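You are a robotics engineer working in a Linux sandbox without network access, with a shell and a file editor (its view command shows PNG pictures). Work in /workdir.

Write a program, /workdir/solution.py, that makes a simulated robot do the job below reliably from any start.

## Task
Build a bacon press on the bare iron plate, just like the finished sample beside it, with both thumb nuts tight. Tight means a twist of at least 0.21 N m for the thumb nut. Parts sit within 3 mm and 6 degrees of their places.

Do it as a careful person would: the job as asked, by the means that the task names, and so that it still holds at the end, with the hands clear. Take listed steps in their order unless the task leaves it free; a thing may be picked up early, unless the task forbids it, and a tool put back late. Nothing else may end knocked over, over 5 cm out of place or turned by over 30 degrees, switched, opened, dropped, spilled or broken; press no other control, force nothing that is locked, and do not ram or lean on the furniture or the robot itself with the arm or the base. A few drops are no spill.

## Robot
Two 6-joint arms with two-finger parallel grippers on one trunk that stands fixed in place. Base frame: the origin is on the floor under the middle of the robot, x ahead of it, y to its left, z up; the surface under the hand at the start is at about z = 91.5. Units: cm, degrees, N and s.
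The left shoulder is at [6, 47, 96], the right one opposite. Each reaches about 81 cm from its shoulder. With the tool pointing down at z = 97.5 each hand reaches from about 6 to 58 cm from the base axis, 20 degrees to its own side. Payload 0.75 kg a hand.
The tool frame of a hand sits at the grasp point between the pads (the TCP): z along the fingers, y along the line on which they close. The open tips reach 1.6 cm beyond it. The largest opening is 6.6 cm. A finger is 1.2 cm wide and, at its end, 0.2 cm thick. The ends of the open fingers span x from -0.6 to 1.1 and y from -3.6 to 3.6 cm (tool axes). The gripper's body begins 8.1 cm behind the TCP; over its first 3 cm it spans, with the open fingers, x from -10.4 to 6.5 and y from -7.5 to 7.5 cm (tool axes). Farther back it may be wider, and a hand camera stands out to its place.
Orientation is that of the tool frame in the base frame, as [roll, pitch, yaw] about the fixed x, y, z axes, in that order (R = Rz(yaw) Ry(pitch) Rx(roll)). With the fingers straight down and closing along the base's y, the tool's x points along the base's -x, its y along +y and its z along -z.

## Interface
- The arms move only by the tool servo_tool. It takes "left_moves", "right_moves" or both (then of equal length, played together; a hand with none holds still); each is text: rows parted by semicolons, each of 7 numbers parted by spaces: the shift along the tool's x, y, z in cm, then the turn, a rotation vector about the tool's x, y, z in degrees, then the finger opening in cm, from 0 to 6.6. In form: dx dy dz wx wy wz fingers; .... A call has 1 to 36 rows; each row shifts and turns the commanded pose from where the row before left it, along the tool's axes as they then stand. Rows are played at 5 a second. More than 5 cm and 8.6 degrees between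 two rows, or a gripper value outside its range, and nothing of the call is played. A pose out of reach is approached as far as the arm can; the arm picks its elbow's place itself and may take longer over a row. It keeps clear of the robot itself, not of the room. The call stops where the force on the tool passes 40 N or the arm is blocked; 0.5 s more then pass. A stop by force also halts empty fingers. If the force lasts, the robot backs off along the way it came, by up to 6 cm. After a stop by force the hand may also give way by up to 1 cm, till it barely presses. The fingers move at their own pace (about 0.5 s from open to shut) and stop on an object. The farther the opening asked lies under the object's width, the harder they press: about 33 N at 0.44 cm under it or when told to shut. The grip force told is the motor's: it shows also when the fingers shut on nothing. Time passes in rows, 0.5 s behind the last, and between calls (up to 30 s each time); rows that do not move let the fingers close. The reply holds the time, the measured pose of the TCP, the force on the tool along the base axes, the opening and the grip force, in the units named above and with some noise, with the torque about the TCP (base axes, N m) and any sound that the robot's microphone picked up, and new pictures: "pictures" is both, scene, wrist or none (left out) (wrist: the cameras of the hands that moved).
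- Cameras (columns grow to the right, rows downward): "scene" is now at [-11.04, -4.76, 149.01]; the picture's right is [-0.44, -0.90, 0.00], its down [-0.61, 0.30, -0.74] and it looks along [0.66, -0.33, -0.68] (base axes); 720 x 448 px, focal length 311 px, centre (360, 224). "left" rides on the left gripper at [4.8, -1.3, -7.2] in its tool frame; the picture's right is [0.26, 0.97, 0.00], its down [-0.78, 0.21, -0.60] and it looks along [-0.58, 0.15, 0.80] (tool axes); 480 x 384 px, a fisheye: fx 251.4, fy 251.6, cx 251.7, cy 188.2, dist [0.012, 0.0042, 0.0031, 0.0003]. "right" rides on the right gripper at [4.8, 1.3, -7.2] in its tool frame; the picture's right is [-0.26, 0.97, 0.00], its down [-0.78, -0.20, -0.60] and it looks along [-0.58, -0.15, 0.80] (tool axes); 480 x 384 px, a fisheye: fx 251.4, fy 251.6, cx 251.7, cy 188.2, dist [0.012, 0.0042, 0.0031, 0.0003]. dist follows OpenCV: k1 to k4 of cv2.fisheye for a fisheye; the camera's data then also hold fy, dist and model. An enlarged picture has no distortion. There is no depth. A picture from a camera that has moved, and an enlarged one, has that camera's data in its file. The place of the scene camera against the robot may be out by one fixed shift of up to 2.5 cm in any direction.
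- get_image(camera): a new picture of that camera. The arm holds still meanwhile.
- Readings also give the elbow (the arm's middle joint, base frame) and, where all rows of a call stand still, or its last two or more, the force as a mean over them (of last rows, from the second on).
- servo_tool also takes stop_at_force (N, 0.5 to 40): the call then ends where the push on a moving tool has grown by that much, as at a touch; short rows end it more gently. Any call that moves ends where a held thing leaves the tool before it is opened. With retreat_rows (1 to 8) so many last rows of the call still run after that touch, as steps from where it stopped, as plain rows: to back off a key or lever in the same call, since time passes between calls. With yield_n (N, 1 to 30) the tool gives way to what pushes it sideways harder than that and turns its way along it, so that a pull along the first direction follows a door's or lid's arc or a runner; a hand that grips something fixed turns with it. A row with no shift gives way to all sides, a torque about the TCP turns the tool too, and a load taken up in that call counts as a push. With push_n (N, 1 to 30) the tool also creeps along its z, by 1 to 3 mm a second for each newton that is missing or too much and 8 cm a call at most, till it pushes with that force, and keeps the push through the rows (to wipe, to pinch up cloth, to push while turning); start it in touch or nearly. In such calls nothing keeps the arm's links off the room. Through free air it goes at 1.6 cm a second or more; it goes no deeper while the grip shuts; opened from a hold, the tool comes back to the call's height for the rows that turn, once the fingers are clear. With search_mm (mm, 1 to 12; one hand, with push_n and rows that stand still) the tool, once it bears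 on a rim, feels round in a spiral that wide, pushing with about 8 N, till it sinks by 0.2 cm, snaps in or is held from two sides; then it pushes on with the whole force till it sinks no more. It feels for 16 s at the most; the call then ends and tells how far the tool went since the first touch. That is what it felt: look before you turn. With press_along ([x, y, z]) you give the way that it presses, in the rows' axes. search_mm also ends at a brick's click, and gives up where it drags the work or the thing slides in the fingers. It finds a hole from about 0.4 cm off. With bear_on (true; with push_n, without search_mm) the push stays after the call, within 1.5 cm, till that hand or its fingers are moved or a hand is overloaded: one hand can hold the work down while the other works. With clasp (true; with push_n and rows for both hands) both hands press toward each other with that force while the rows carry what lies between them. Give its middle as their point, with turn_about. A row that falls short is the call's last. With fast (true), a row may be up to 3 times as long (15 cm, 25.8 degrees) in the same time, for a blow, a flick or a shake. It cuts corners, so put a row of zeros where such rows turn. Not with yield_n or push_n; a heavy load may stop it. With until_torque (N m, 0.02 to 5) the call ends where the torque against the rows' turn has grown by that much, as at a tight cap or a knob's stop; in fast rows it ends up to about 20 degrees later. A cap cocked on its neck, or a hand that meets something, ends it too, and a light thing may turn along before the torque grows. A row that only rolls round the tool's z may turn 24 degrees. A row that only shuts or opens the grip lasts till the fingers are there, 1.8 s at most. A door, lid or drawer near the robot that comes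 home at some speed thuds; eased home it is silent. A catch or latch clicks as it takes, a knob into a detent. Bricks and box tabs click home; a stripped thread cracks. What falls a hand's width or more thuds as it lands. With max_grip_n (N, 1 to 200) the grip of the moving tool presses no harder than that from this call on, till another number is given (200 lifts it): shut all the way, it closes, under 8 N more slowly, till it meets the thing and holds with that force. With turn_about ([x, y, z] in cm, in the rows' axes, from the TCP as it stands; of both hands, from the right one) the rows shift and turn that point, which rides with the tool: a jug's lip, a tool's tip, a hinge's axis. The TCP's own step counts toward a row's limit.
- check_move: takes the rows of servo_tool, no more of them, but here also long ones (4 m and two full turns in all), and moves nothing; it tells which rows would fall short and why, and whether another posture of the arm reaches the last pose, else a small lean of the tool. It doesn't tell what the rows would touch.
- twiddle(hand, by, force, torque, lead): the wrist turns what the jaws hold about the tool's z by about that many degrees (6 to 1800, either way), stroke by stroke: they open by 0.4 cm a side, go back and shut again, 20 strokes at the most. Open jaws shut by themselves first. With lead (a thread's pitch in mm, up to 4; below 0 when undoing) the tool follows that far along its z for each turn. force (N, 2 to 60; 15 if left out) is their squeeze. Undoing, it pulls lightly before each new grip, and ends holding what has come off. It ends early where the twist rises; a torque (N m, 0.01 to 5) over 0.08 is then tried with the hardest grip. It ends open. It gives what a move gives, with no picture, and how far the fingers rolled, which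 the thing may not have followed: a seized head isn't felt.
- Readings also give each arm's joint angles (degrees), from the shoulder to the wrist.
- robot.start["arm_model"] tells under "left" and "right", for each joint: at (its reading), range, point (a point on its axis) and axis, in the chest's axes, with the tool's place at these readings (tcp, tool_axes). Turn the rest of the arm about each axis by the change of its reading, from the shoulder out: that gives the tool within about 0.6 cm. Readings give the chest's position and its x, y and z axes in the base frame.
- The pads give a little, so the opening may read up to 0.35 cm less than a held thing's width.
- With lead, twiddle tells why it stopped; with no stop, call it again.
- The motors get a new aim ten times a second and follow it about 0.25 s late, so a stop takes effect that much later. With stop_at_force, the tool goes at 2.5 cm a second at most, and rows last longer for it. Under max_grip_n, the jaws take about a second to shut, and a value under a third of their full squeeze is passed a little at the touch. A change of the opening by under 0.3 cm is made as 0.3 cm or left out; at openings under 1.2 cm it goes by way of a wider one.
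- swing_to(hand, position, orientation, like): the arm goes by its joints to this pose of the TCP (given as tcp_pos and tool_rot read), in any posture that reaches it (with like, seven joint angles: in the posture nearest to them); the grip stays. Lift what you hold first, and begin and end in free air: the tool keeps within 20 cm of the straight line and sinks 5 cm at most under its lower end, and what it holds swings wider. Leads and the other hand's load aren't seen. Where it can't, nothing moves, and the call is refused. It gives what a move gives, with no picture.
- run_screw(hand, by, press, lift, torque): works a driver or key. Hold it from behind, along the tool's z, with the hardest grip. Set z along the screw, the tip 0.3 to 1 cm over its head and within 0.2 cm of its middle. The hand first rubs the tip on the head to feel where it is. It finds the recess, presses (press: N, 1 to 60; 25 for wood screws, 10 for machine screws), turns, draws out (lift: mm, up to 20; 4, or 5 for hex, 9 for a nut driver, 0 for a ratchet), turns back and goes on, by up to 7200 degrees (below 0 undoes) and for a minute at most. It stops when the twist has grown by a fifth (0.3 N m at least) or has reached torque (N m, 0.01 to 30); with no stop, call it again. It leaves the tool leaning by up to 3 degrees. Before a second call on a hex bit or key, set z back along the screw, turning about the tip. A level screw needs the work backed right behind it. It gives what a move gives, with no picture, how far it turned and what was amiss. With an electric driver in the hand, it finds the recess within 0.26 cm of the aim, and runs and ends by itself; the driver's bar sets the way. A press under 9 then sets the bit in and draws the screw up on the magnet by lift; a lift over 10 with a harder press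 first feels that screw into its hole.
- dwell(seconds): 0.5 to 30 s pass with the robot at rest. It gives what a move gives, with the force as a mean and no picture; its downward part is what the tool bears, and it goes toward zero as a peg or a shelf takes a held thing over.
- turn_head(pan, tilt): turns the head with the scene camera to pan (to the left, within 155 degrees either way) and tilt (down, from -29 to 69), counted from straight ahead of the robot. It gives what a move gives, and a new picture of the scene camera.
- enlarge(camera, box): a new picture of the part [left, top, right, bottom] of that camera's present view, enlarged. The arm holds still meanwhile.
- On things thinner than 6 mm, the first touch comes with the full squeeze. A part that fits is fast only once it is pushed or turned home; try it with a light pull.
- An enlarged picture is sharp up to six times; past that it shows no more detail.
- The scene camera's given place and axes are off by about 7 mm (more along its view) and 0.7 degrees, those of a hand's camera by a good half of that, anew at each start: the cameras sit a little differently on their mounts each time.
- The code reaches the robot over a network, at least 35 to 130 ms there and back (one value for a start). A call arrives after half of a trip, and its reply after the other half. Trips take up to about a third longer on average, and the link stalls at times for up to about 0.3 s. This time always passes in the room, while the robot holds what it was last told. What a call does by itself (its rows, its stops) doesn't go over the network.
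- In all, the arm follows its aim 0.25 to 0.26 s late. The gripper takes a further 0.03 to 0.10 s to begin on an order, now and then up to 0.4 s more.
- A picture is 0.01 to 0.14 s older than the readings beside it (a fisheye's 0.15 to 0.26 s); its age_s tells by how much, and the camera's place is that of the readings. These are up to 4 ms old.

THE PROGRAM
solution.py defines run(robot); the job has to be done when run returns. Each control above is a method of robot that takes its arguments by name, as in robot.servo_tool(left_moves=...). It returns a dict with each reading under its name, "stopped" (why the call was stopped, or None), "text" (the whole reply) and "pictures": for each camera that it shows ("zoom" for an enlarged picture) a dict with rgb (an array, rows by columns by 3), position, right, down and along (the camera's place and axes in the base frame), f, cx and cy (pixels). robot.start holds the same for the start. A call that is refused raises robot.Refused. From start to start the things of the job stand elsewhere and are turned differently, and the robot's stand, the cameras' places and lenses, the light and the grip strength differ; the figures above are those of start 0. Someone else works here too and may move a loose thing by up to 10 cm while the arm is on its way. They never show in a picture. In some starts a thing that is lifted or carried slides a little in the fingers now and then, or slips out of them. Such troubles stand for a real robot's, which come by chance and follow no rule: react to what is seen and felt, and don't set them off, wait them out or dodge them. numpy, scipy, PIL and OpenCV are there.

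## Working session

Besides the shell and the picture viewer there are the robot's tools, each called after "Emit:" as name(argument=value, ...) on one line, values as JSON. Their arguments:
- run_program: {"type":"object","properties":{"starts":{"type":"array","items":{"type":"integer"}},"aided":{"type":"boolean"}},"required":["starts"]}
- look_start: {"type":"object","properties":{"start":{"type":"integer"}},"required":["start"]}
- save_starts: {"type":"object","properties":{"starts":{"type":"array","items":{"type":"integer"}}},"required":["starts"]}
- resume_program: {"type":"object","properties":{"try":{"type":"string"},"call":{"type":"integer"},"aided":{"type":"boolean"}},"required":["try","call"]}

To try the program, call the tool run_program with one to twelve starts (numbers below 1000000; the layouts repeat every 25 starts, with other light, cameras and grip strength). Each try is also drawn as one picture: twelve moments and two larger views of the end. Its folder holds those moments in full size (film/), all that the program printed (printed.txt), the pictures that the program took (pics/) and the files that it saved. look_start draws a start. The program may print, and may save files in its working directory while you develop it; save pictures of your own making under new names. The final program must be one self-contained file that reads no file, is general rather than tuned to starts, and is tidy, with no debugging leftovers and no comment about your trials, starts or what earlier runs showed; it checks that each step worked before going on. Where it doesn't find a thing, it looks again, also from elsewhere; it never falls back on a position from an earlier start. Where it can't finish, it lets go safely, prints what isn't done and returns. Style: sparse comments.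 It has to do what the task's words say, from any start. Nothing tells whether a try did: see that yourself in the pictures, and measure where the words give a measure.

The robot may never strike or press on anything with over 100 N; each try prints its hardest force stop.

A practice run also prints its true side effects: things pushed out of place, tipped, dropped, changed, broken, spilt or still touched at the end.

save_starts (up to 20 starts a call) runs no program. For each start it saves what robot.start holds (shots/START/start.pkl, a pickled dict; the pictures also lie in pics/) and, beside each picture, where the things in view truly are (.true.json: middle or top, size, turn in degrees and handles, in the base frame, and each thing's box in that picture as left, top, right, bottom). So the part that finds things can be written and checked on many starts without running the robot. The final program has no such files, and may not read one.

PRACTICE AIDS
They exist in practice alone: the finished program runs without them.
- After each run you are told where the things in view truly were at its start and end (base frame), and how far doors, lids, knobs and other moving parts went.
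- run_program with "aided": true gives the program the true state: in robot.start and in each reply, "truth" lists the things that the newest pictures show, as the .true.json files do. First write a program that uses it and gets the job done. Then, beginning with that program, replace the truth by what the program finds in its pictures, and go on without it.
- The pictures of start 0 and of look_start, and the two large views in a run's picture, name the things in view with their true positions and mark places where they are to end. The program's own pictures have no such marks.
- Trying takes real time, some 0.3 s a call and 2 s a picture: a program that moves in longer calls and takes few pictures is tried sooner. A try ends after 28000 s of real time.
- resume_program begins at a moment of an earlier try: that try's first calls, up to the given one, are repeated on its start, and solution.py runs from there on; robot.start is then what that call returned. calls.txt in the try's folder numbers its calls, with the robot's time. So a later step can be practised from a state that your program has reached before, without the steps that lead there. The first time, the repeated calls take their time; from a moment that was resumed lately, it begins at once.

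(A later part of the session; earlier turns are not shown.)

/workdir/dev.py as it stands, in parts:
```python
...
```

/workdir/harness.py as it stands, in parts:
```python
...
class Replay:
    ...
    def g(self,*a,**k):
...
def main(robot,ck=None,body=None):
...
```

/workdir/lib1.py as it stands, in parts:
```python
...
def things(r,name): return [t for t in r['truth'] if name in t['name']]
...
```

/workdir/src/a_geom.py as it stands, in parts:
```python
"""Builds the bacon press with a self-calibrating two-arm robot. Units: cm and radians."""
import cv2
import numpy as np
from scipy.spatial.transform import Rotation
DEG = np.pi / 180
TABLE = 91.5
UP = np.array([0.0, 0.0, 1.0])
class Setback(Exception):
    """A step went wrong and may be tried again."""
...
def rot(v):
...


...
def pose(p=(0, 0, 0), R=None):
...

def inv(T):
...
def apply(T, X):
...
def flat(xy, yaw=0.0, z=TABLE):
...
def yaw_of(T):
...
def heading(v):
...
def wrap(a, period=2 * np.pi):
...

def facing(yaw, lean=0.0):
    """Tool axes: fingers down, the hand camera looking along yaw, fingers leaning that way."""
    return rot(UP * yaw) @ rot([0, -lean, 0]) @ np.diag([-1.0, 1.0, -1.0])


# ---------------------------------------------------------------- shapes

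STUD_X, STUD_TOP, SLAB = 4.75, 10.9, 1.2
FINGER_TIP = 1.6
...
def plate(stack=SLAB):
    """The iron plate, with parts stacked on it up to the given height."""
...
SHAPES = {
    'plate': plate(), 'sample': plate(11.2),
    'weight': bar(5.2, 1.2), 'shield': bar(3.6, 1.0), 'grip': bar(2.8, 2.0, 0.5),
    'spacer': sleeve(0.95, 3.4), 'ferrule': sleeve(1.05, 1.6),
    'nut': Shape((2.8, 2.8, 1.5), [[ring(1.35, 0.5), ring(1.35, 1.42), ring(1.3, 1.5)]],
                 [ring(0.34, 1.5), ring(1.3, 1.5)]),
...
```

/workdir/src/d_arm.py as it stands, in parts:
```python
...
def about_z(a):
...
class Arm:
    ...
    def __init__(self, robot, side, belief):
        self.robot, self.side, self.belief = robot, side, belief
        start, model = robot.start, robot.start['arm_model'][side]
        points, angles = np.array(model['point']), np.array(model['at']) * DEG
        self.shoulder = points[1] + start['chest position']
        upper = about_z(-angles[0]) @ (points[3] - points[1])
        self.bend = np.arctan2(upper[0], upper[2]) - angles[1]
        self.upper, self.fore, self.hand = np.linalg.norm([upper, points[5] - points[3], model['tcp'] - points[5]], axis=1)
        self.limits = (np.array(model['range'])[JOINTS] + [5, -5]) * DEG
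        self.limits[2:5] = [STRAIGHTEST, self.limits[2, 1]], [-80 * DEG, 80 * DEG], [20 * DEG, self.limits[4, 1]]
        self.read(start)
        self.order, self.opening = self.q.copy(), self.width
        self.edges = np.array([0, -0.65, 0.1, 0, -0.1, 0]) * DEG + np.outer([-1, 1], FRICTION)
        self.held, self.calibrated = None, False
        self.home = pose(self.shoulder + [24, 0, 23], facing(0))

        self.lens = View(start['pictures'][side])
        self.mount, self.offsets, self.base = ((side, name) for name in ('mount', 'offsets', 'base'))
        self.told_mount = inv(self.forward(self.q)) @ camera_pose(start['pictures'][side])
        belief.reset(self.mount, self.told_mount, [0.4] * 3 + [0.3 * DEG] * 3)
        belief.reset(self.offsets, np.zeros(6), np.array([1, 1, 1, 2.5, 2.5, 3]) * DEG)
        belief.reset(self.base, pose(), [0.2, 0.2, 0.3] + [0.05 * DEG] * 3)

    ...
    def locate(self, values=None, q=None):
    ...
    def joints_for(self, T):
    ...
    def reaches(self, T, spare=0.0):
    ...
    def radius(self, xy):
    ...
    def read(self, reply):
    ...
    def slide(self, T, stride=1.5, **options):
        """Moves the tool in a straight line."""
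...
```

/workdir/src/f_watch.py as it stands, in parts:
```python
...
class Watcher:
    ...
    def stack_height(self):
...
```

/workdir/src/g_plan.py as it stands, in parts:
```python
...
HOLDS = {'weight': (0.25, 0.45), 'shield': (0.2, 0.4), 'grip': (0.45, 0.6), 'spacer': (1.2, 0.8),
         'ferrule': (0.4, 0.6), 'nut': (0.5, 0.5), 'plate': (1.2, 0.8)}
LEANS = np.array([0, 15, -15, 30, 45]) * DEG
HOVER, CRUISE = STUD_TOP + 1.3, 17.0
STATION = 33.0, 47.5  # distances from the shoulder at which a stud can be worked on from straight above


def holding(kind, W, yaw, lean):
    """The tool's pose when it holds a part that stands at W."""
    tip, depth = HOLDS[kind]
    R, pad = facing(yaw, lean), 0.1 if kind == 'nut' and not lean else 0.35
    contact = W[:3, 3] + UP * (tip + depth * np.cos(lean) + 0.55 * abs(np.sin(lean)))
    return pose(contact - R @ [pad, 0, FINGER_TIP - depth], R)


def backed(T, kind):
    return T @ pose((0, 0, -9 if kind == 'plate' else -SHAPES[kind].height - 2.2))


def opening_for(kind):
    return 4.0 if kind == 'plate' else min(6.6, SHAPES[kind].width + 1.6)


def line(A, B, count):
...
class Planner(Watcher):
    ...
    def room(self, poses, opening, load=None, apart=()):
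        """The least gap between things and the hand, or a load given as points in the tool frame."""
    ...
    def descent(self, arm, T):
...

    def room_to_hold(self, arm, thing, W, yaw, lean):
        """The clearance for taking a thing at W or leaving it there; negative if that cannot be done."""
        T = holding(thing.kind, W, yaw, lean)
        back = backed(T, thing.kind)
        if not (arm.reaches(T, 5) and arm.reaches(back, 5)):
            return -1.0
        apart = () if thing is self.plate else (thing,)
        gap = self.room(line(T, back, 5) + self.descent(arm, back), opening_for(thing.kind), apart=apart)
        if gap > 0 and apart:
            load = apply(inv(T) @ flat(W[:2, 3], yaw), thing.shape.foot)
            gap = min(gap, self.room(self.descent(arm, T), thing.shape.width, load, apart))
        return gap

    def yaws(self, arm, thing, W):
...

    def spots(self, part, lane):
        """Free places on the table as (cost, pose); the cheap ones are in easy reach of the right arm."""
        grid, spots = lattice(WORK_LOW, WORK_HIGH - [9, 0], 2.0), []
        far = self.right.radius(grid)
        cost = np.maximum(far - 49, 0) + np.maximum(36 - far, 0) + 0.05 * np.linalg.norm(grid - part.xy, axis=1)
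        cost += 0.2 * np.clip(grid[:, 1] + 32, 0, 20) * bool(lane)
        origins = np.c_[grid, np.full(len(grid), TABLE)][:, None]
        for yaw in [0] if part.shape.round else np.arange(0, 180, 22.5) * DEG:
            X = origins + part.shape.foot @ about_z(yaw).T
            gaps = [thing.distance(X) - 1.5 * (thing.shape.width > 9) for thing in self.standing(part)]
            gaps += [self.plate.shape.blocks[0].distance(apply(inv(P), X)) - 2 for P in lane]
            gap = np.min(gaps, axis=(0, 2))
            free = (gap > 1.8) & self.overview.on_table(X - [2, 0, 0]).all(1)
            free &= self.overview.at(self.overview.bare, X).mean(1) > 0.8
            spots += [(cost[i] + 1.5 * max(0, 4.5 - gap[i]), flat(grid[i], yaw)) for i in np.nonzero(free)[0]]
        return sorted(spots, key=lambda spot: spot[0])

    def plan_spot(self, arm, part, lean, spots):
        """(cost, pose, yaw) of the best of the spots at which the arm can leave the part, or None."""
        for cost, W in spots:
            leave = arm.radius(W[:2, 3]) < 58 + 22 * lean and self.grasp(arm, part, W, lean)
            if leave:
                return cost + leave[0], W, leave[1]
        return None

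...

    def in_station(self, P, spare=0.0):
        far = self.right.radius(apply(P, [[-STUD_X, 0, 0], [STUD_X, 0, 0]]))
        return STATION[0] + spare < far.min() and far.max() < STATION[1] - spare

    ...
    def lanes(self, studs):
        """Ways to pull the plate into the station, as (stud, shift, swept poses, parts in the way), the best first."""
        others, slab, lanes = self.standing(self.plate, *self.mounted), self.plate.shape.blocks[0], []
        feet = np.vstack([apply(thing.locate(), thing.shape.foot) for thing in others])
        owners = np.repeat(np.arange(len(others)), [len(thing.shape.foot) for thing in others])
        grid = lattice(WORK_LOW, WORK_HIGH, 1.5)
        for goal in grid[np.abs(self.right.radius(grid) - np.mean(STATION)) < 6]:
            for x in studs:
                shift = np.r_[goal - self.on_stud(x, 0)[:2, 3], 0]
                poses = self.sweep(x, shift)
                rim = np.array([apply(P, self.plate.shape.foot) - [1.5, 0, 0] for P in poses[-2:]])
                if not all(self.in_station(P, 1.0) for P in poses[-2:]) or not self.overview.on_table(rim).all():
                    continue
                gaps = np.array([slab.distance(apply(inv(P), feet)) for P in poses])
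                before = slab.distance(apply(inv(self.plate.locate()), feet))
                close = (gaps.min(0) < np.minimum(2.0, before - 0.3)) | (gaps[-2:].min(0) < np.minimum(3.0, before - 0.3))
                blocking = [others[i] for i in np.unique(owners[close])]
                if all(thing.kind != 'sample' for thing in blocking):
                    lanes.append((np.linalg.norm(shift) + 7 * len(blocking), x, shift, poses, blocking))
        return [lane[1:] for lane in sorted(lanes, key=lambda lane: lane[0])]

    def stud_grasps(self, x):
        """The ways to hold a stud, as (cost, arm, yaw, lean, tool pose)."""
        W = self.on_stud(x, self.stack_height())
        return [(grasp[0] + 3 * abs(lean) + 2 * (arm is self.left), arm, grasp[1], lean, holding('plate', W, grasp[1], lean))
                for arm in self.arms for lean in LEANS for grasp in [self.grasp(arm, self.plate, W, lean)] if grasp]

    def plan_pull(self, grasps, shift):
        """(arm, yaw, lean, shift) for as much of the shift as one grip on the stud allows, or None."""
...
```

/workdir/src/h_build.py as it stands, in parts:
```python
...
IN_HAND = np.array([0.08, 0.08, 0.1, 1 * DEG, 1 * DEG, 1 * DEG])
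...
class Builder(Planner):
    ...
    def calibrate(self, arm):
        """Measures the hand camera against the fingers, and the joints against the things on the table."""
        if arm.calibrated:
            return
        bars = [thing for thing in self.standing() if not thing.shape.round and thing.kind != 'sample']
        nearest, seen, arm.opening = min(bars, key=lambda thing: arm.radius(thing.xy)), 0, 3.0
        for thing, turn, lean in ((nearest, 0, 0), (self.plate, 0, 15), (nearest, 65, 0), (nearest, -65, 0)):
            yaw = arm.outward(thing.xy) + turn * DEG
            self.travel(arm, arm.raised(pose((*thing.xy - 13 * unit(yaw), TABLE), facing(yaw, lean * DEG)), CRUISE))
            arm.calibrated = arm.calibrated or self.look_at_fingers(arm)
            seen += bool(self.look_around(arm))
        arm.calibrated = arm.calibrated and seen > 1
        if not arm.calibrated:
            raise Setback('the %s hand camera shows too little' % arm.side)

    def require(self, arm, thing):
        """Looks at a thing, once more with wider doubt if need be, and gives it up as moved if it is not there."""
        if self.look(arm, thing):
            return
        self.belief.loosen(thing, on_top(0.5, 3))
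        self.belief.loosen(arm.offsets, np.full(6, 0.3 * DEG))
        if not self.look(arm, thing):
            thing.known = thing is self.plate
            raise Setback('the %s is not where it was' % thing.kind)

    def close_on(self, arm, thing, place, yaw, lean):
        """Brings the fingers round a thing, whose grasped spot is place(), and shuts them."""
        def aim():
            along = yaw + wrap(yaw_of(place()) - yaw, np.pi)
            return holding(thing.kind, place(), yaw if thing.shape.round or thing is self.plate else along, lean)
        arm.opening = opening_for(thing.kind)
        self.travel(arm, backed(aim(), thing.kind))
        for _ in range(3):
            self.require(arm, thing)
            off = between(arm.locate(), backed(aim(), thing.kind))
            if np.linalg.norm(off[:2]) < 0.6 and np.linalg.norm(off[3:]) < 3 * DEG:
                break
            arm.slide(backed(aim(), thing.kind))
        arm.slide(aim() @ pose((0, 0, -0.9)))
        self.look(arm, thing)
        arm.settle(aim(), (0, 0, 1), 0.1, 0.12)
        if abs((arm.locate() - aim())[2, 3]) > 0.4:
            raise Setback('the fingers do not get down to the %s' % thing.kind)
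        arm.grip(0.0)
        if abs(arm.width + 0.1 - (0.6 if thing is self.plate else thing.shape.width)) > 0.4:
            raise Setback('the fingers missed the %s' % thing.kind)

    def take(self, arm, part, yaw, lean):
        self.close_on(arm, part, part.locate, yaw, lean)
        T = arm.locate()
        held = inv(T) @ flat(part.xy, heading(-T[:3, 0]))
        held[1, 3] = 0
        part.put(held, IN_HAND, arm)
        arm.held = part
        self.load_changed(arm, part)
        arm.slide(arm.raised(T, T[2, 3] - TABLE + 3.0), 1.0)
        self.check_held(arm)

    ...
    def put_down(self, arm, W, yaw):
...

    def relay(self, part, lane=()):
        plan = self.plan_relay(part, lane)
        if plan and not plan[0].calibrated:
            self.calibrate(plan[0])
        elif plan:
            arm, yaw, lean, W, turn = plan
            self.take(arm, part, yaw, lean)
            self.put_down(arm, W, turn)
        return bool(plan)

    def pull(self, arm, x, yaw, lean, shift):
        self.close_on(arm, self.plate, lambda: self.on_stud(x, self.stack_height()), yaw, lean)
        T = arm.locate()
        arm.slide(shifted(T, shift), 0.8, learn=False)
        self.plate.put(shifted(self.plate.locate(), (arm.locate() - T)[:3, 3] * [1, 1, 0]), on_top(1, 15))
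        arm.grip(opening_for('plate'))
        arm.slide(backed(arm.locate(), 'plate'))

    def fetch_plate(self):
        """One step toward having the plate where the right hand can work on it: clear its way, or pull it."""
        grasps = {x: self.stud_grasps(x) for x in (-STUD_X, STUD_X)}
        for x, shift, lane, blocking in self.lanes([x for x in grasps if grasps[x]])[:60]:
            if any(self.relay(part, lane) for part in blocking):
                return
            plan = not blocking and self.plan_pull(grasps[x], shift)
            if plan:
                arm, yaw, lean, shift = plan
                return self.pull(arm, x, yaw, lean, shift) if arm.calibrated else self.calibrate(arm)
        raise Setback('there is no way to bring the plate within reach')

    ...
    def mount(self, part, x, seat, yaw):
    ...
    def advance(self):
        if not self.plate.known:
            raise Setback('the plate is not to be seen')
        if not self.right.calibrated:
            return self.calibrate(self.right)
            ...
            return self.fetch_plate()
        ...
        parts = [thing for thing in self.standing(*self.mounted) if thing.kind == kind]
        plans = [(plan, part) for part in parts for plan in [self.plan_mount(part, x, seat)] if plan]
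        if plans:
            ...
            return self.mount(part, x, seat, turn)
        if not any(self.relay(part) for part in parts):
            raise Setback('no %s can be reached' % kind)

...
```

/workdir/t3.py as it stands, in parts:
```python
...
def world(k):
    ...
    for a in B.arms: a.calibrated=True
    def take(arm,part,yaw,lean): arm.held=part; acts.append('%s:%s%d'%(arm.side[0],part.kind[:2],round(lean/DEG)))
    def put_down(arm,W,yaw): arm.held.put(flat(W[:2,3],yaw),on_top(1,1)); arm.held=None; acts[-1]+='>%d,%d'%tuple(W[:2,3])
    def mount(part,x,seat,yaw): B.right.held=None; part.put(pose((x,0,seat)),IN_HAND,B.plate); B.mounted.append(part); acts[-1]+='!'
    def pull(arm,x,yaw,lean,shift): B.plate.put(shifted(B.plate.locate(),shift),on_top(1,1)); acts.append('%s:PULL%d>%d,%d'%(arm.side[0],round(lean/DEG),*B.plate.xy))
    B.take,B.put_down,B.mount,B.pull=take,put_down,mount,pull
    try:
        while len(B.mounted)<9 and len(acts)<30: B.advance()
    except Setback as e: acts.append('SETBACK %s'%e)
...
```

```bash
cd /workdir && cat > ed.py <<'E'
def sub(f,a,b):
    f='/workdir/src/'+f; s=open(f).read(); assert s.count(a)==1,(f,a,s.count(a)); open(f,'w').write(s.replace(a,b))
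def cut(f,a,b,new):
    f='/workdir/src/'+f; s=open(f).read(); i=s.index(a); j=s.index(b,i+1) if b else len(s); open(f,'w').write(s[:i]+new+s[j:])
E
python3 - <<'E'
from ed import *
sub('d_arm.py',"upper = about_z(-angles[0]) @ (points[3] - points[1])","upper = about_z(-heading(points[5] - points[1])) @ (points[3] - points[1])")
E
cat > t4.py <<'E'
from t3 import *
for k in range(25):
    B=world(k); out=[]
    for p in B.things[2:]:
        if p.shape.round: continue
        res=[]
        for arm in B.arms:
            for lean in LEANS:
                for yaw in B.yaws(arm,p,p.locate()):
                    T=holding(p.kind,p.locate(),yaw,lean); q=arm.joints_for(T)
                    if q[2]>25*DEG: res.append((round(q[2]/DEG),arm.side[0],round(lean/DEG),round(float(B.room_to_hold(arm,p,p.locate(),yaw,lean)),1)))
        ok=[r for r in res if r[3]>0.25]
        out.append(p.kind+' '+(' '.join('%s%d:%d'%(r[1],r[2],r[0]) for r in sorted(ok,key=lambda r:(abs(r[2]),-r[0]))[:3]) if ok else 'NONE'+str(sorted(res)[-2:])))
    print(k,' | '.join(out))
E
python3 t4.py
```

```text
0 weight l-15:63 l15:60 l30:77 | shield l0:59 l0:57 l-15:75 | grip r0:89 r0:88 r-15:93
1 weight l0:53 l0:50 l-15:68 | shield l0:83 l0:81 l-15:97 | grip r0:94 r0:92 r-15:104
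2 weight l0:62 l-15:75 l15:74 | shield l0:81 l0:79 l-15:91 | grip r30:51 r45:63
3 weight l0:55 l0:54 l-15:67 | shield l0:95 l0:94 l-15:107 | grip r0:72 r0:72 r15:74
4 weight l0:73 l0:71 l-15:84 | shield l0:85 l0:83 l-15:98 | grip r0:84 r0:84 r-15:89
5 weight l0:79 l0:78 l-15:85 | shield l0:98 l0:97 l-15:104 | grip r0:87 r0:85 r-15:97
6 weight l0:54 l0:51 l-15:69 | shield l0:84 l0:83 l-15:90 | grip r0:80 r0:80 r15:83
7 weight l0:82 l0:80 l-15:94 | shield l0:115 l0:114 l15:119 | grip r0:67 r-15:87 r15:85
8 weight l-15:61 l15:59 l30:76 | shield l0:71 l0:69 l-15:85 | grip r-15:56 r15:55 r30:63
9 weight l-15:61 l15:59 l30:71 | shield l0:78 l0:76 l-15:88 | grip r0:72 r0:70 r-15:84
10 weight l0:50 | shield l0:81 l0:80 l-15:92 | grip r0:55 r0:53 r-15:72
11 weight l0:60 l0:57 l-15:75 | shield l0:82 l0:81 l-15:93 | grip r0:78 r0:77 r-15:87
12 weight l0:82 l0:81 l-15:91 | shield l0:107 l0:106 l-15:115 | grip r0:85 r-15:101 r15:100
13 weight l-15:47 l30:60 l45:70 | shield l0:55 l0:52 l-15:69 | grip r0:90 r0:90 r15:91
14 weight l0:70 l0:68 l-15:84 | shield l0:96 l0:95 l-15:107 | grip r0:74 r0:73 r15:77
15 weight l-15:65 l15:63 l30:76 | shield l0:78 l0:76 l-15:93 | grip NONE[(30, 'r', 30, -1.0), (34, 'r', 45, -1.0)]
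16 weight l0:80 l-15:95 l15:93 | shield l0:106 l0:106 l-15:112 | grip r0:83 r0:81 r-15:98
17 weight l0:89 l0:88 l15:95 | shield l0:103 l0:102 l-15:110 | grip NONE[(31, 'r', 30, -1.0), (33, 'r', 45, -1.0)]
18 weight l0:54 l0:52 l-15:62 | shield l0:79 l0:78 l-15:88 | grip NONE[]
19 weight l0:62 l0:60 l-15:69 | shield l0:85 l0:85 l15:89 | grip r-15:56 r15:55 r30:67
20 weight l0:57 l0:54 l-15:77 | shield l0:69 l0:67 l-15:82 | grip r30:48 r45:60
21 weight l-15:52 l15:50 l30:65 | shield l0:64 l0:62 l-15:79 | grip r0:84 r0:83 r-15:94
22 weight r-15:47 r30:63 | shield l0:77 l-15:95 l15:93 | grip r0:78 r0:77 r-15:85
23 weight l0:71 l-15:87 l15:85 | shield l0:99 l0:98 l-15:109 | grip r0:91 r0:90 r-15:99
24 weight l0:69 l0:67 l-15:82 | shield l0:84 l0:83 l-15:94 | grip r-15:55 r15:53 r30:66
```

```bash
cd /workdir && python3 - <<'E'
from ed import *
cut('a_geom.py','def facing','\n\n# ---------------------------------------------------------------- shapes','''def facing(yaw, lean=0.0, tilt=0.0):
    """Tool axes: fingers down, the hand camera looking along yaw, fingers leaning that way and tilted to its left."""
    return rot(UP * yaw) @ rot([tilt, 0, 0]) @ rot([0, -lean, 0]) @ np.diag([-1.0, 1.0, -1.0])
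''')
sub('a_geom.py','import cv2\n','from collections import namedtuple\n\nimport cv2\n')
cut('g_plan.py','LEANS =','def backed','''LEANS = np.array([0, 15, -15, 30, 45]) * DEG
TILTS = {'weight': 5 * DEG, 'shield': 6 * DEG, 'grip': 15 * DEG}
HOVER, CRUISE = STUD_TOP + 1.3, 17.0
STATION = 33.0, 47.5  # distances from the shoulder at which a stud can be worked on from straight above

Grasp = namedtuple('Grasp', 'cost arm yaw lean tilt')


def cheapest(options):
    return min((option for option in options if option), key=lambda option: option[0], default=None)


def holding(kind, W, yaw, lean, tilt=0.0):
    """The tool's pose when it holds a part that stands at W."""
    tip, depth = HOLDS[kind]
    R, pad = facing(yaw, lean, tilt), 0.1 if kind == 'nut' and not lean else 0.35
    rise = tip + depth * np.cos(lean) + 0.55 * abs(np.sin(lean)) + 0.45 * SHAPES[kind].width * abs(np.sin(tilt))
    return pose(W[:3, 3] + UP * rise - R @ [pad, 0, FINGER_TIP - depth], R)


''')
cut('g_plan.py','    def room_to_hold','    def spots','''    def room_to_hold(self, arm, thing, W, yaw, lean, tilt):
        """The clearance for taking a thing at W or leaving it there; negative if that cannot be done."""
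        T = holding(thing.kind, W, yaw, lean, tilt)
        back = backed(T, thing.kind)
        if not (arm.reaches(T, 5) and arm.reaches(back, 5)):
            return -1.0
        apart = () if thing is self.plate else (thing,)
        gap = self.room(line(T, back, 5) + self.descent(arm, back), opening_for(thing.kind), apart=apart)
        if gap > 0 and apart:
            load = apply(inv(T) @ flat(W[:2, 3], yaw), thing.shape.foot)
            gap = min(gap, self.room(self.descent(arm, T), thing.shape.width, load, apart))
        return gap

    def grasp(self, arm, thing, W, lean, tilt=0.0, clearance=None):
        """The grasp at this lean with much clearance and little roll, or None."""
        outward, options = arm.outward(W[:2, 3]), []
        turns = np.arange(-150, 151, 15) * DEG
        if not thing.shape.round and thing is not self.plate:
            turns = wrap(yaw_of(W) - outward + np.array([0, np.pi]))
        for turn in sorted(turns, key=abs):
            angles = outward + turn, lean, -np.sign(turn) * tilt
            gap = (clearance or self.room_to_hold)(arm, thing, W, *angles)
            if gap > 0.25:
                options.append(Grasp(2 * max(0, 1.5 - gap) + 0.3 * abs(turn) + 5 * abs(lean) + 4 * bool(tilt), arm, *angles))
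            if gap > 1.5:
                break
        return cheapest(options)

    def on_stud(self, x, height):
        return self.plate.locate() @ pose((x, 0, height))

    def room_to_mount(self, arm, part, W, yaw, lean, tilt):
        heights = np.linspace(max(W[2, 3], TABLE + 3.4), TABLE + HOVER, 5)
        poses = [holding(part.kind, flat(W[:2, 3], z=z), yaw, lean, tilt) for z in heights]
        reached = all(arm.reaches(T, 1) for T in poses)
        return self.room(poses, opening_for(part.kind), apart=[part] + self.mounted) if reached else -1.0

    def plan_mount(self, part, x, seat):
        """(cost, part, grasp, yaw on the stud) if the right arm can take the part and mount it in one go."""
        plans = []
        for lean in LEANS[:1 if part.kind == 'nut' else 3]:
            take = self.grasp(self.right, part, part.locate(), lean)
            leave = take and self.grasp(self.right, part, self.on_stud(x, seat), lean, clearance=self.room_to_mount)
            plans.append(leave and (take.cost + leave.cost, part, take, leave.yaw))
        return cheapest(plans)

''')
cut('g_plan.py','    def plan_spot','    def in_station','''    def later_cost(self, part, W):
        """What it will cost the right arm to fetch the part from W."""
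        for k, lean in enumerate(LEANS):
            grasp = self.grasp(self.right, part, W, lean)
            if grasp:
                return grasp.cost + 3 * (k > (0 if part.kind == 'nut' else 2))
        return 20.0

    def plan_spot(self, arm, part, lean, spots):
        """(cost, pose, yaw) of the best of the spots at which the arm can leave the part, or None."""
        best, tried = None, 0
        for cost, W in spots:
            if best and (cost + 5 * abs(lean) + 1 > best[0] or tried > 25):
                break
            leave = arm.radius(W[:2, 3]) < 58 + 22 * abs(lean) and self.grasp(arm, part, W, lean)
            if leave:
                best, tried = cheapest([best, (cost + leave.cost + self.later_cost(part, W), W, leave.yaw)]), tried + 1
        return best

    def plan_relay(self, part, lane=()):
        """(cost, grasp, spot, yaw there) for moving a part to a better place, or None."""
        spots, plans, W = self.spots(part, lane), [], part.locate()
        for arm in self.arms:
            for lean in LEANS:
                take = self.grasp(arm, part, W, lean) or self.grasp(arm, part, W, lean, TILTS.get(part.kind, 0.0))
                best = cheapest(plans)
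                if take and spots and not (best and best[0] < take.cost + spots[0][0] + 5 * abs(lean) + 1):
                    leave = self.plan_spot(arm, part, lean, spots)
                    plans.append(leave and (take.cost + leave[0], take, *leave[1:]))
        return cheapest(plans)

''')
sub('g_plan.py',"""        cost = np.maximum(far - 49, 0) + np.maximum(36 - far, 0) + 0.05 * np.linalg.norm(grid - part.xy, axis=1)
""","""        away = np.linalg.norm(grid - part.xy, axis=1)
        cost = 0.5 * np.maximum(far - 49, 0) + np.maximum(36 - far, 0) + 0.08 * away
""")
sub('g_plan.py',"free = (gap > 1.8) &","free = (gap > 1.8) & (away > 3) &")
sub('g_plan.py',"lanes.append((np.linalg.norm(shift) + 7 * len(blocking), x,","cost = np.linalg.norm(shift) + 7 * len(blocking) + 0.5 * max(0, poses[-1][1, 3] + 24)\n                    lanes.append((cost, x,")
cut('g_plan.py','    def stud_grasps',None,'''    def plan_pull(self, W, grasps, shift):
        """(cost, grasp, shift) for as much of the shift as one hold on the stud at W allows, or None."""
        shifts, plans = np.linspace(0, min(1, 18 / np.linalg.norm(shift)), 6)[1:, None] * shift, []
        for grasp in grasps:
            T = holding('plate', W, grasp.yaw, grasp.lean)
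            done = np.cumprod([grasp.arm.reaches(P, 3) and grasp.arm.reaches(backed(P, 'plate'))
                               and self.room([P], 4.0, apart=[self.plate] + self.mounted) > 0.8
                               for P in (shifted(T, d) for d in shifts)]).sum()
            plans.append(done > 1 and (grasp.cost + 2 * (grasp.arm is self.left) - 2 * done, grasp, shifts[done - 1]))
        return cheapest(plans)
''')
sub('h_build.py','''    def close_on(self, arm, thing, place, yaw, lean):
        """Brings the fingers round a thing, whose grasped spot is place(), and shuts them."""
''','''    def close_on(self, thing, place, grasp):
        """Brings the fingers round a thing, whose grasped spot is place(), and shuts them."""
        _, arm, yaw, lean, tilt = grasp

''')
sub('h_build.py',"else along, lean)\n","else along, lean, tilt)\n\n")
cut('h_build.py','    def take(','        arm.held = part','''    def take(self, part, grasp):
        self.close_on(part, part.locate, grasp)
        arm, T = grasp.arm, grasp.arm.locate()
        held = inv(T) @ flat(part.xy, heading(np.cross(T[:3, 1], UP))) @ pose(R=rot([grasp.tilt, 0, 0]))
        held[1, 3] = 0
        part.put(held, IN_HAND * (4 if grasp.tilt else 1), arm)
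''')
cut('h_build.py','    def relay(','        arm.slide(shifted(T, shift)','''    def relay(self, part, lane=()):
        plan = self.plan_relay(part, lane)
        if plan and self.ready(plan[1].arm):
            _, grasp, W, yaw = plan
            self.take(part, grasp)
            self.put_down(grasp.arm, W, yaw)
        return bool(plan)

    def pull(self, x, grasp, shift):
        self.close_on(self.plate, lambda: self.on_stud(x, self.stack_height()), grasp)
        arm, T = grasp.arm, grasp.arm.locate()
''')
cut('h_build.py',"        grasps = {x: self.stud","        raise Setback('there is no way",'''        studs = {x: self.on_stud(x, self.stack_height()) for x in (-STUD_X, STUD_X)}
        grasps = {x: [grasp for arm in self.arms for lean in LEANS for grasp in [self.grasp(arm, self.plate, W, lean)] if grasp]
                  for x, W in studs.items()}
        stuck = set()
        for x, shift, lane, blocking in self.lanes([x for x in studs if grasps[x]]):
            for part in [] if stuck.issuperset(blocking) else sorted(blocking, key=lambda part: self.right.radius(part.xy)):
                if part not in stuck and self.relay(part, lane):
                    return
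                stuck.add(part)
            plan = not blocking and self.plan_pull(studs[x], grasps[x], shift)
            if plan:
                return self.ready(plan[1].arm) and self.pull(x, *plan[1:])
''')
sub('h_build.py','''        if arm.calibrated:
            return
''','')
sub('h_build.py','''    def require(''','''    def ready(self, arm):
        """Whether a plan for the arm can go ahead; a first use is spent on calibration."""
        return arm.calibrated or self.calibrate(arm)

    def require(''')
cut('h_build.py',"        plans = [(plan, part) for","        if not any(self.relay",'''        plan = cheapest(self.plan_mount(part, x, seat) for part in parts)
        if plan:
            _, part, grasp, yaw = plan
            self.take(part, grasp)
            return self.mount(part, x, seat, yaw)
''')
s=open('t3.py').read()
s=s.replace("def take(arm,part,yaw,lean): arm.held=part; acts.append('%s:%s%d'%(arm.side[0],part.kind[:2],round(lean/DEG)))","def take(part,g): g.arm.held=part; acts.append('%s:%s%d%s'%(g.arm.side[0],part.kind[:2],round(g.lean/DEG),'t'*bool(g.tilt)))")
s=s.replace("def pull(arm,x,yaw,lean,shift): B","def pull(x,g,shift): arm,lean=g.arm,g.lean; B").replace("len(acts)<30","len(acts)<25")
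open('t3.py','w').write(s)
E
(timeout 550 python3 t3.py $(seq 0 12) > /tmp/a.txt 2>&1 & timeout 550 python3 t3.py $(seq 13 24) > /tmp/b.txt 2>&1; wait; cat /tmp/a.txt /tmp/b.txt)
```

```text
0 13 4s r:sp0>44,-44 r:gr0>48,-52 r:PULL0>43,-25 l:we30>44,-4 r:we-15! r:sp0! r:sp0! r:sh15! r:fe0! r:fe15! r:gr0! r:nu0! r:nu0!
1 13 4s r:gr0>54,-44 r:PULL15>43,-24 l:we30>44,-4 r:we-15! r:sp0! r:sp0! l:sh15>42,0 r:sh-15! r:fe0! r:fe15! r:gr0! r:nu0! r:nu0!
2 20 6s r:sp0>46,-46 r:nu0>54,-46 r:fe0>50,-52 r:fe0>42,-52 r:gr30>54,-58 r:PULL30>49,-17 r:PULL30>43,-28 l:we45>42,-10 r:we0! r:sp0! r:sp30>36,-8 r:sp0! l:sh45>42,-10 r:sh0! r:fe0! r:fe0! r:gr0! r:nu0! r:nu15>36,-8 r:nu0!
3 19 6s r:fe0>46,-42 r:sp0>54,-42 r:gr0>42,-48 r:PULL15>45,-22 r:PULL0>43,-27 l:we45>38,-12 r:we0! r:sp0! r:sp30>44,-16 r:sp0! l:sh30>36,-10 r:sh0! r:fe0! r:fe0! r:gr0! r:nu15>32,-8 r:nu0! r:nu15>32,-6 r:nu0!
4 15 5s r:nu0>46,-44 r:fe0>54,-42 r:PULL15>34,-19 l:we15>42,0 r:we-15! r:sp0! r:sp30>46,-18 r:sp0! l:sh0>36,2 r:sh15! r:fe0! r:fe0! r:gr0! r:nu0! r:nu0!
5 16 7s r:sp0>42,-40 r:gr0>54,-38 r:nu15>42,-48 r:PULL15>37,-19 l:we0>36,2 r:we-15! r:sp0! r:sp0! l:sh0>36,2 r:sh15! r:fe0! r:fe45>52,-30 r:fe0! r:gr0! r:nu0! r:nu0!
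6 15 5s r:gr0>48,-46 r:PULL15>46,-26 r:PULL0>46,-28 l:we30>42,-6 r:we0! r:sp0! r:sp30>40,-12 r:sp0! l:sh0>36,2 r:sh-15! r:fe0! r:fe15! r:gr0! r:nu0! r:nu0!
7 18 6s r:fe0>42,-38 r:sp0>48,-34 r:gr0>54,-38 r:nu0>42,-46 r:PULL30>44,-14 r:PULL0>40,-24 l:we30>38,-6 r:we0! r:sp0! r:sp0! l:sh30>36,-6 r:sh0! r:fe0! r:fe15! r:gr0! r:nu0! l:nu0>32,0 r:nu0!
8 16 5s r:fe0>46,-48 r:sp0>54,-46 r:nu0>50,-54 r:PULL15>46,-28 l:we30>42,-2 r:we-15! r:sp0! r:sp30>54,-44 r:sp0! l:sh0>36,4 r:sh15! r:fe0! r:fe0! r:gr15! r:nu0! r:nu0!
9 17 6s r:fe0>48,-44 r:nu0>42,-48 r:gr0>54,-48 r:PULL15>41,-23 l:we45>46,-8 r:we-15! r:sp0! r:sp30>52,-34 r:sp0! l:sh30>42,-6 r:sh0! r:fe0! r:fe0! r:gr0! r:nu0! r:nu15>36,-6 r:nu0!
10 15 6s r:fe0>44,-38 r:nu0>50,-34 r:PULL0>38,-21 r:we45>54,-46 r:we0! r:sp0! r:sp30>54,-40 r:sp0! l:sh0>36,4 r:sh-15! r:fe0! r:fe0! r:gr0! r:nu0! r:nu0!
11 14 3s r:nu0>46,-46 r:PULL0>40,-21 l:we15>36,-2 r:we0! r:sp0! r:sp30>30,-4 r:sp0! l:sh0>32,2 r:sh15! r:fe0! r:fe0! r:gr0! r:nu0! r:nu0!
12 18 8s r:sp0>42,-38 r:gr0>52,-32 r:nu0>46,-44 r:fe15>54,-44 r:PULL30>39,-12 r:PULL0>35,-18 l:we0>32,4 r:we-15! r:sp0! r:sp0! l:sh0>32,4 r:sh15! r:fe0! r:fe0! r:gr0! r:nu0! l:nu0>32,0 r:nu0!
13 15 4s r:nu0>40,-36 r:fe0>42,-44 r:nu0>54,-44 r:sh15>42,-52 r:PULL30>37,-18 l:we-15>36,-2 r:we0! r:sp0! r:sp0! r:sh0! r:fe0! r:fe0! r:gr0! r:nu0! r:nu0!
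14 15 5s r:sp0>42,-44 r:gr0>54,-42 r:PULL15>45,-24 l:we30>44,-4 r:we-15! r:sp0! r:sp15! l:sh0>36,2 r:sh-15! r:fe0! r:fe30>44,-42 r:fe0! r:gr0! r:nu0! r:nu0!
15 14 4s r:PULL15>43,-24 r:we45>42,-48 r:we0! r:sp0! r:sp0! r:sh30>42,-42 r:sh0! r:fe0! r:fe30>32,-16 r:fe0! r:gr0t>54,-38 r:gr0! r:nu0! r:nu0!
16 19 6s r:gr0>42,-40 r:fe30>54,-38 l:PULL45>49,-11 r:PULL15>40,-25 l:we30>44,-4 r:we-15! l:sp0>30,0 r:sp0! r:sp30>42,-14 r:sp0! l:sh30>36,-10 r:sh0! r:fe0! l:fe0>32,4 r:fe15! r:gr0! r:nu0! l:nu0>32,0 r:nu0!
17 20 9s r:fe0>50,-32 r:fe0>44,-36 r:sp0>54,-38 r:gr0t>44,-44 r:PULL30>39,-13 r:PULL15>37,-19 l:we15>36,-2 r:we0! r:sp0! l:sp30>30,-4 r:sp0! l:sh15>36,-2 r:sh0! r:fe0! r:fe0! r:gr0! l:nu0>32,0 r:nu0! l:nu0>32,0 r:nu0!
18 16 5s r:fe0>44,-52 r:sp0>52,-52 r:PULL15>49,-26 r:PULL0>48,-32 l:we15>38,-2 r:we-15! r:sp0! r:sp0! l:sh0>36,2 r:sh15! r:fe0! r:fe0! r:gr15t>54,-48 r:gr0! r:nu0! r:nu0!
19 18 6s r:fe0>42,-52 r:fe0>50,-52 r:gr15>54,-58 r:PULL30>51,-22 r:PULL0>45,-34 l:we45>48,-6 r:we-15! r:sp0! r:sp0! r:sh45>42,-14 r:sh0! r:fe0! r:fe0! r:gr0! r:nu30>38,-10 r:nu0! r:nu15>38,-10 r:nu0!
20 14 4s r:sp0>42,-50 r:nu0>54,-34 r:PULL15>38,-24 l:we45>48,-10 r:we-15! r:sp0! r:sp0! r:sh15! r:fe0! r:fe0! r:gr30>54,-42 r:gr0! r:nu0! r:nu0!
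21 12 4s r:gr0>50,-50 r:PULL15>48,-32 l:we45>44,-10 r:we0! r:sp0! r:sp15! r:sh15! r:fe0! r:fe0! r:gr0! r:nu0! r:nu0!
22 16 6s r:nu0>52,-40 r:sp0>42,-48 r:fe0>50,-48 r:gr0>54,-54 r:PULL15>38,-21 r:we-15! r:sp0! r:sp15! l:sh15>42,0 r:sh-15! r:fe0! r:fe0! r:gr0! r:nu0! r:nu15>32,-6 r:nu0!
23 18 6s r:fe0>42,-44 r:gr0>54,-46 r:sp0>42,-52 r:sp15>54,-54 r:PULL15>46,-24 r:PULL0>43,-30 l:we0>32,0 r:we0! r:sp0! r:sp0! l:sh0>32,0 r:sh0! r:fe0! r:fe0! r:gr0! r:nu0! l:nu15>32,-6 r:nu0!
24 15 5s r:sp0>52,-36 r:nu0>42,-46 r:PULL15>39,-22 l:we30>44,-2 r:we-15! r:sp0! r:sp30>50,-34 r:sp0! l:sh0>36,4 r:sh-15! r:fe0! r:fe0! r:gr15! r:nu0! r:nu0!
```

```bash
cd /workdir && cat > solution.py <<'E'
import sys; sys.path.insert(0,'/workdir')
from harness import *
def body(B):
    for i in range(14):
        B.turn()
        if len(B.mounted)>1: break
def run(robot): main(robot,body=body)
E
```

```text
(no output)
```

Emit:
run_program(starts=[0,15], aided=true)

```text
start 0: the program ran to its end; ended at 126 s after 95 calls; force stops 0; side effects: none; picture: runs/013_start0/film.png
truly, at the start (base frame, cm): bacon press plate middle [43.5, -14.9, 96.9], turned -96.0 degrees; press weight middle [44.0, 5.0, 92.1], turned -83.0 degrees; copper heat shield middle [34.7, 2.7, 92.0], turned -102.0 degrees; walnut grip middle [47.5, -32.3, 92.5], turned -88.0 degrees; steel spacer middle [40.0, -38.7, 93.2], turned 83.0 degrees; brass ferrule middle [51.5, -44.5, 92.3], turned -129.0 degrees; steel spacer middle [39.4, -27.7, 93.2], turned -180.0 degrees; brass ferrule middle [59.8, -34.3, 92.3], turned 13.0 degrees; thumb nut middle [33.8, -9.4, 92.2], turned -110.0 degrees; thumb nut middle [33.6, -24.9, 92.2], turned -91.0 degrees
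truly, at the end (base frame, cm): bacon press plate middle [43.0, -25.1, 96.9], turned -95.0 degrees; press weight middle [42.1, -4.8, 92.1], turned -83.0 degrees; copper heat shield middle [34.7, 2.7, 92.0], turned -102.0 degrees; walnut grip middle [51.7, -51.4, 92.5], turned 0.0 degrees; steel spacer middle [40.0, -38.7, 93.2], turned 83.0 degrees; brass ferrule middle [51.5, -44.5, 92.3], turned -129.0 degrees; steel spacer middle [41.7, -45.5, 93.2], turned -71.0 degrees; brass ferrule middle [59.8, -34.3, 92.3], turned 13.0 degrees; thumb nut middle [33.8, -9.4, 92.2], turned -110.0 degrees; thumb nut middle [33.6, -24.9, 92.2], turned -91.0 degrees; finished sample press middle [56.5, 2.5, 97.1], turned -90.0 degrees; serving platter middle [78.0, -6.0, 92.9], turned -90.0 degrees
"/workdir/harness.py", line 59, in g
    try: r=f(self,*a,**k)
           ~^^^^^^^^^^^^^
  File "/workdir/src/h_build.py", line 78, in take
    self.close_on(part, part.locate, grasp)
    ~~~~~~~~~~~~~^^^^^^^^^^^^^^^^^^^^^^^^^^
  File "/workdir/src/h_build.py", line 63, in close_on
    self.require(arm, thing)
    ~~~~~~~~~~~~^^^^^^^^^^^^
  File "/workdir/src/h_build.py", line 50, in require
    raise Setback('the %s is not where it was' % thing.kind)
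dev.Setback: the weight is not where it was

start 15: the program ran to its end; ended at 61 s after 48 calls; force stops 0; side effects: bp plate is still touched; picture: runs/013_start15/film.png
truly, at the start (base frame, cm): bacon press plate middle [46.4, -12.1, 96.9], turned -90.0 degrees; press weight middle [44.9, 7.7, 92.1], turned -92.0 degrees; copper heat shield middle [35.5, 9.2, 92.0], turned 105.0 degrees; walnut grip middle [59.3, -23.0, 92.5], turned -74.0 degrees; steel spacer middle [42.4, -37.7, 93.2], turned -109.0 degrees; brass ferrule middle [55.4, -7.5, 92.3], turned 61.0 degrees; steel spacer middle [48.9, -41.4, 93.2], turned -26.0 degrees; brass ferrule middle [34.4, -25.0, 92.3], turned -135.0 degrees; thumb nut middle [35.0, -2.3, 92.2], turned -139.0 degrees; thumb nut middle [36.7, -10.7, 92.2], turned -43.0 degrees
truly, at the end (base frame, cm): bacon press plate middle [46.4, -12.1, 96.9], turned -90.0 degrees; press weight middle [44.9, 7.7, 92.1], turned -92.0 degrees; copper heat shield middle [35.5, 9.2, 92.0], turned 105.0 degrees; walnut grip middle [59.3, -23.0, 92.5], turned -74.0 degrees; steel spacer middle [42.4, -37.7, 93.2], turned -109.0 degrees; brass ferrule middle [55.4, -7.5, 92.3], turned 61.0 degrees; steel spacer middle [48.9, -41.4, 93.2], turned -26.0 degrees; brass ferrule middle [41.8, -43.6, 92.3], turned -169.0 degrees; thumb nut middle [35.0, -2.3, 92.2], turned -139.0 degrees; thumb nut middle [36.7, -10.7, 92.2], turned -43.0 degrees; finished sample press middle [56.5, 7.5, 97.1], turned -90.0 degrees; serving platter middle [78.0, -1.0, 92.9], turned -90.0 degrees
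^^^^
  File "/workdir/harness.py", line 59, in g
    try: r=f(self,*a,**k)
           ~^^^^^^^^^^^^^
  File "/workdir/src/h_build.py", line 130, in pull
    self.close_on(self.plate, lambda: self.on_stud(x, self.stack_height()), grasp)
    ~~~~~~~~~~~~~^^^^^^^^^^^^^^^^^^^^^^^^^^^^^^^^^^^^^^^^^^^^^^^^^^^^^^^^^^^^^^^^^
  File "/workdir/src/h_build.py", line 72, in close_on
    raise Setback('the fingers do not get down to the %s' % thing.kind)
dev.Setback: the fingers do not get down to the plate
```

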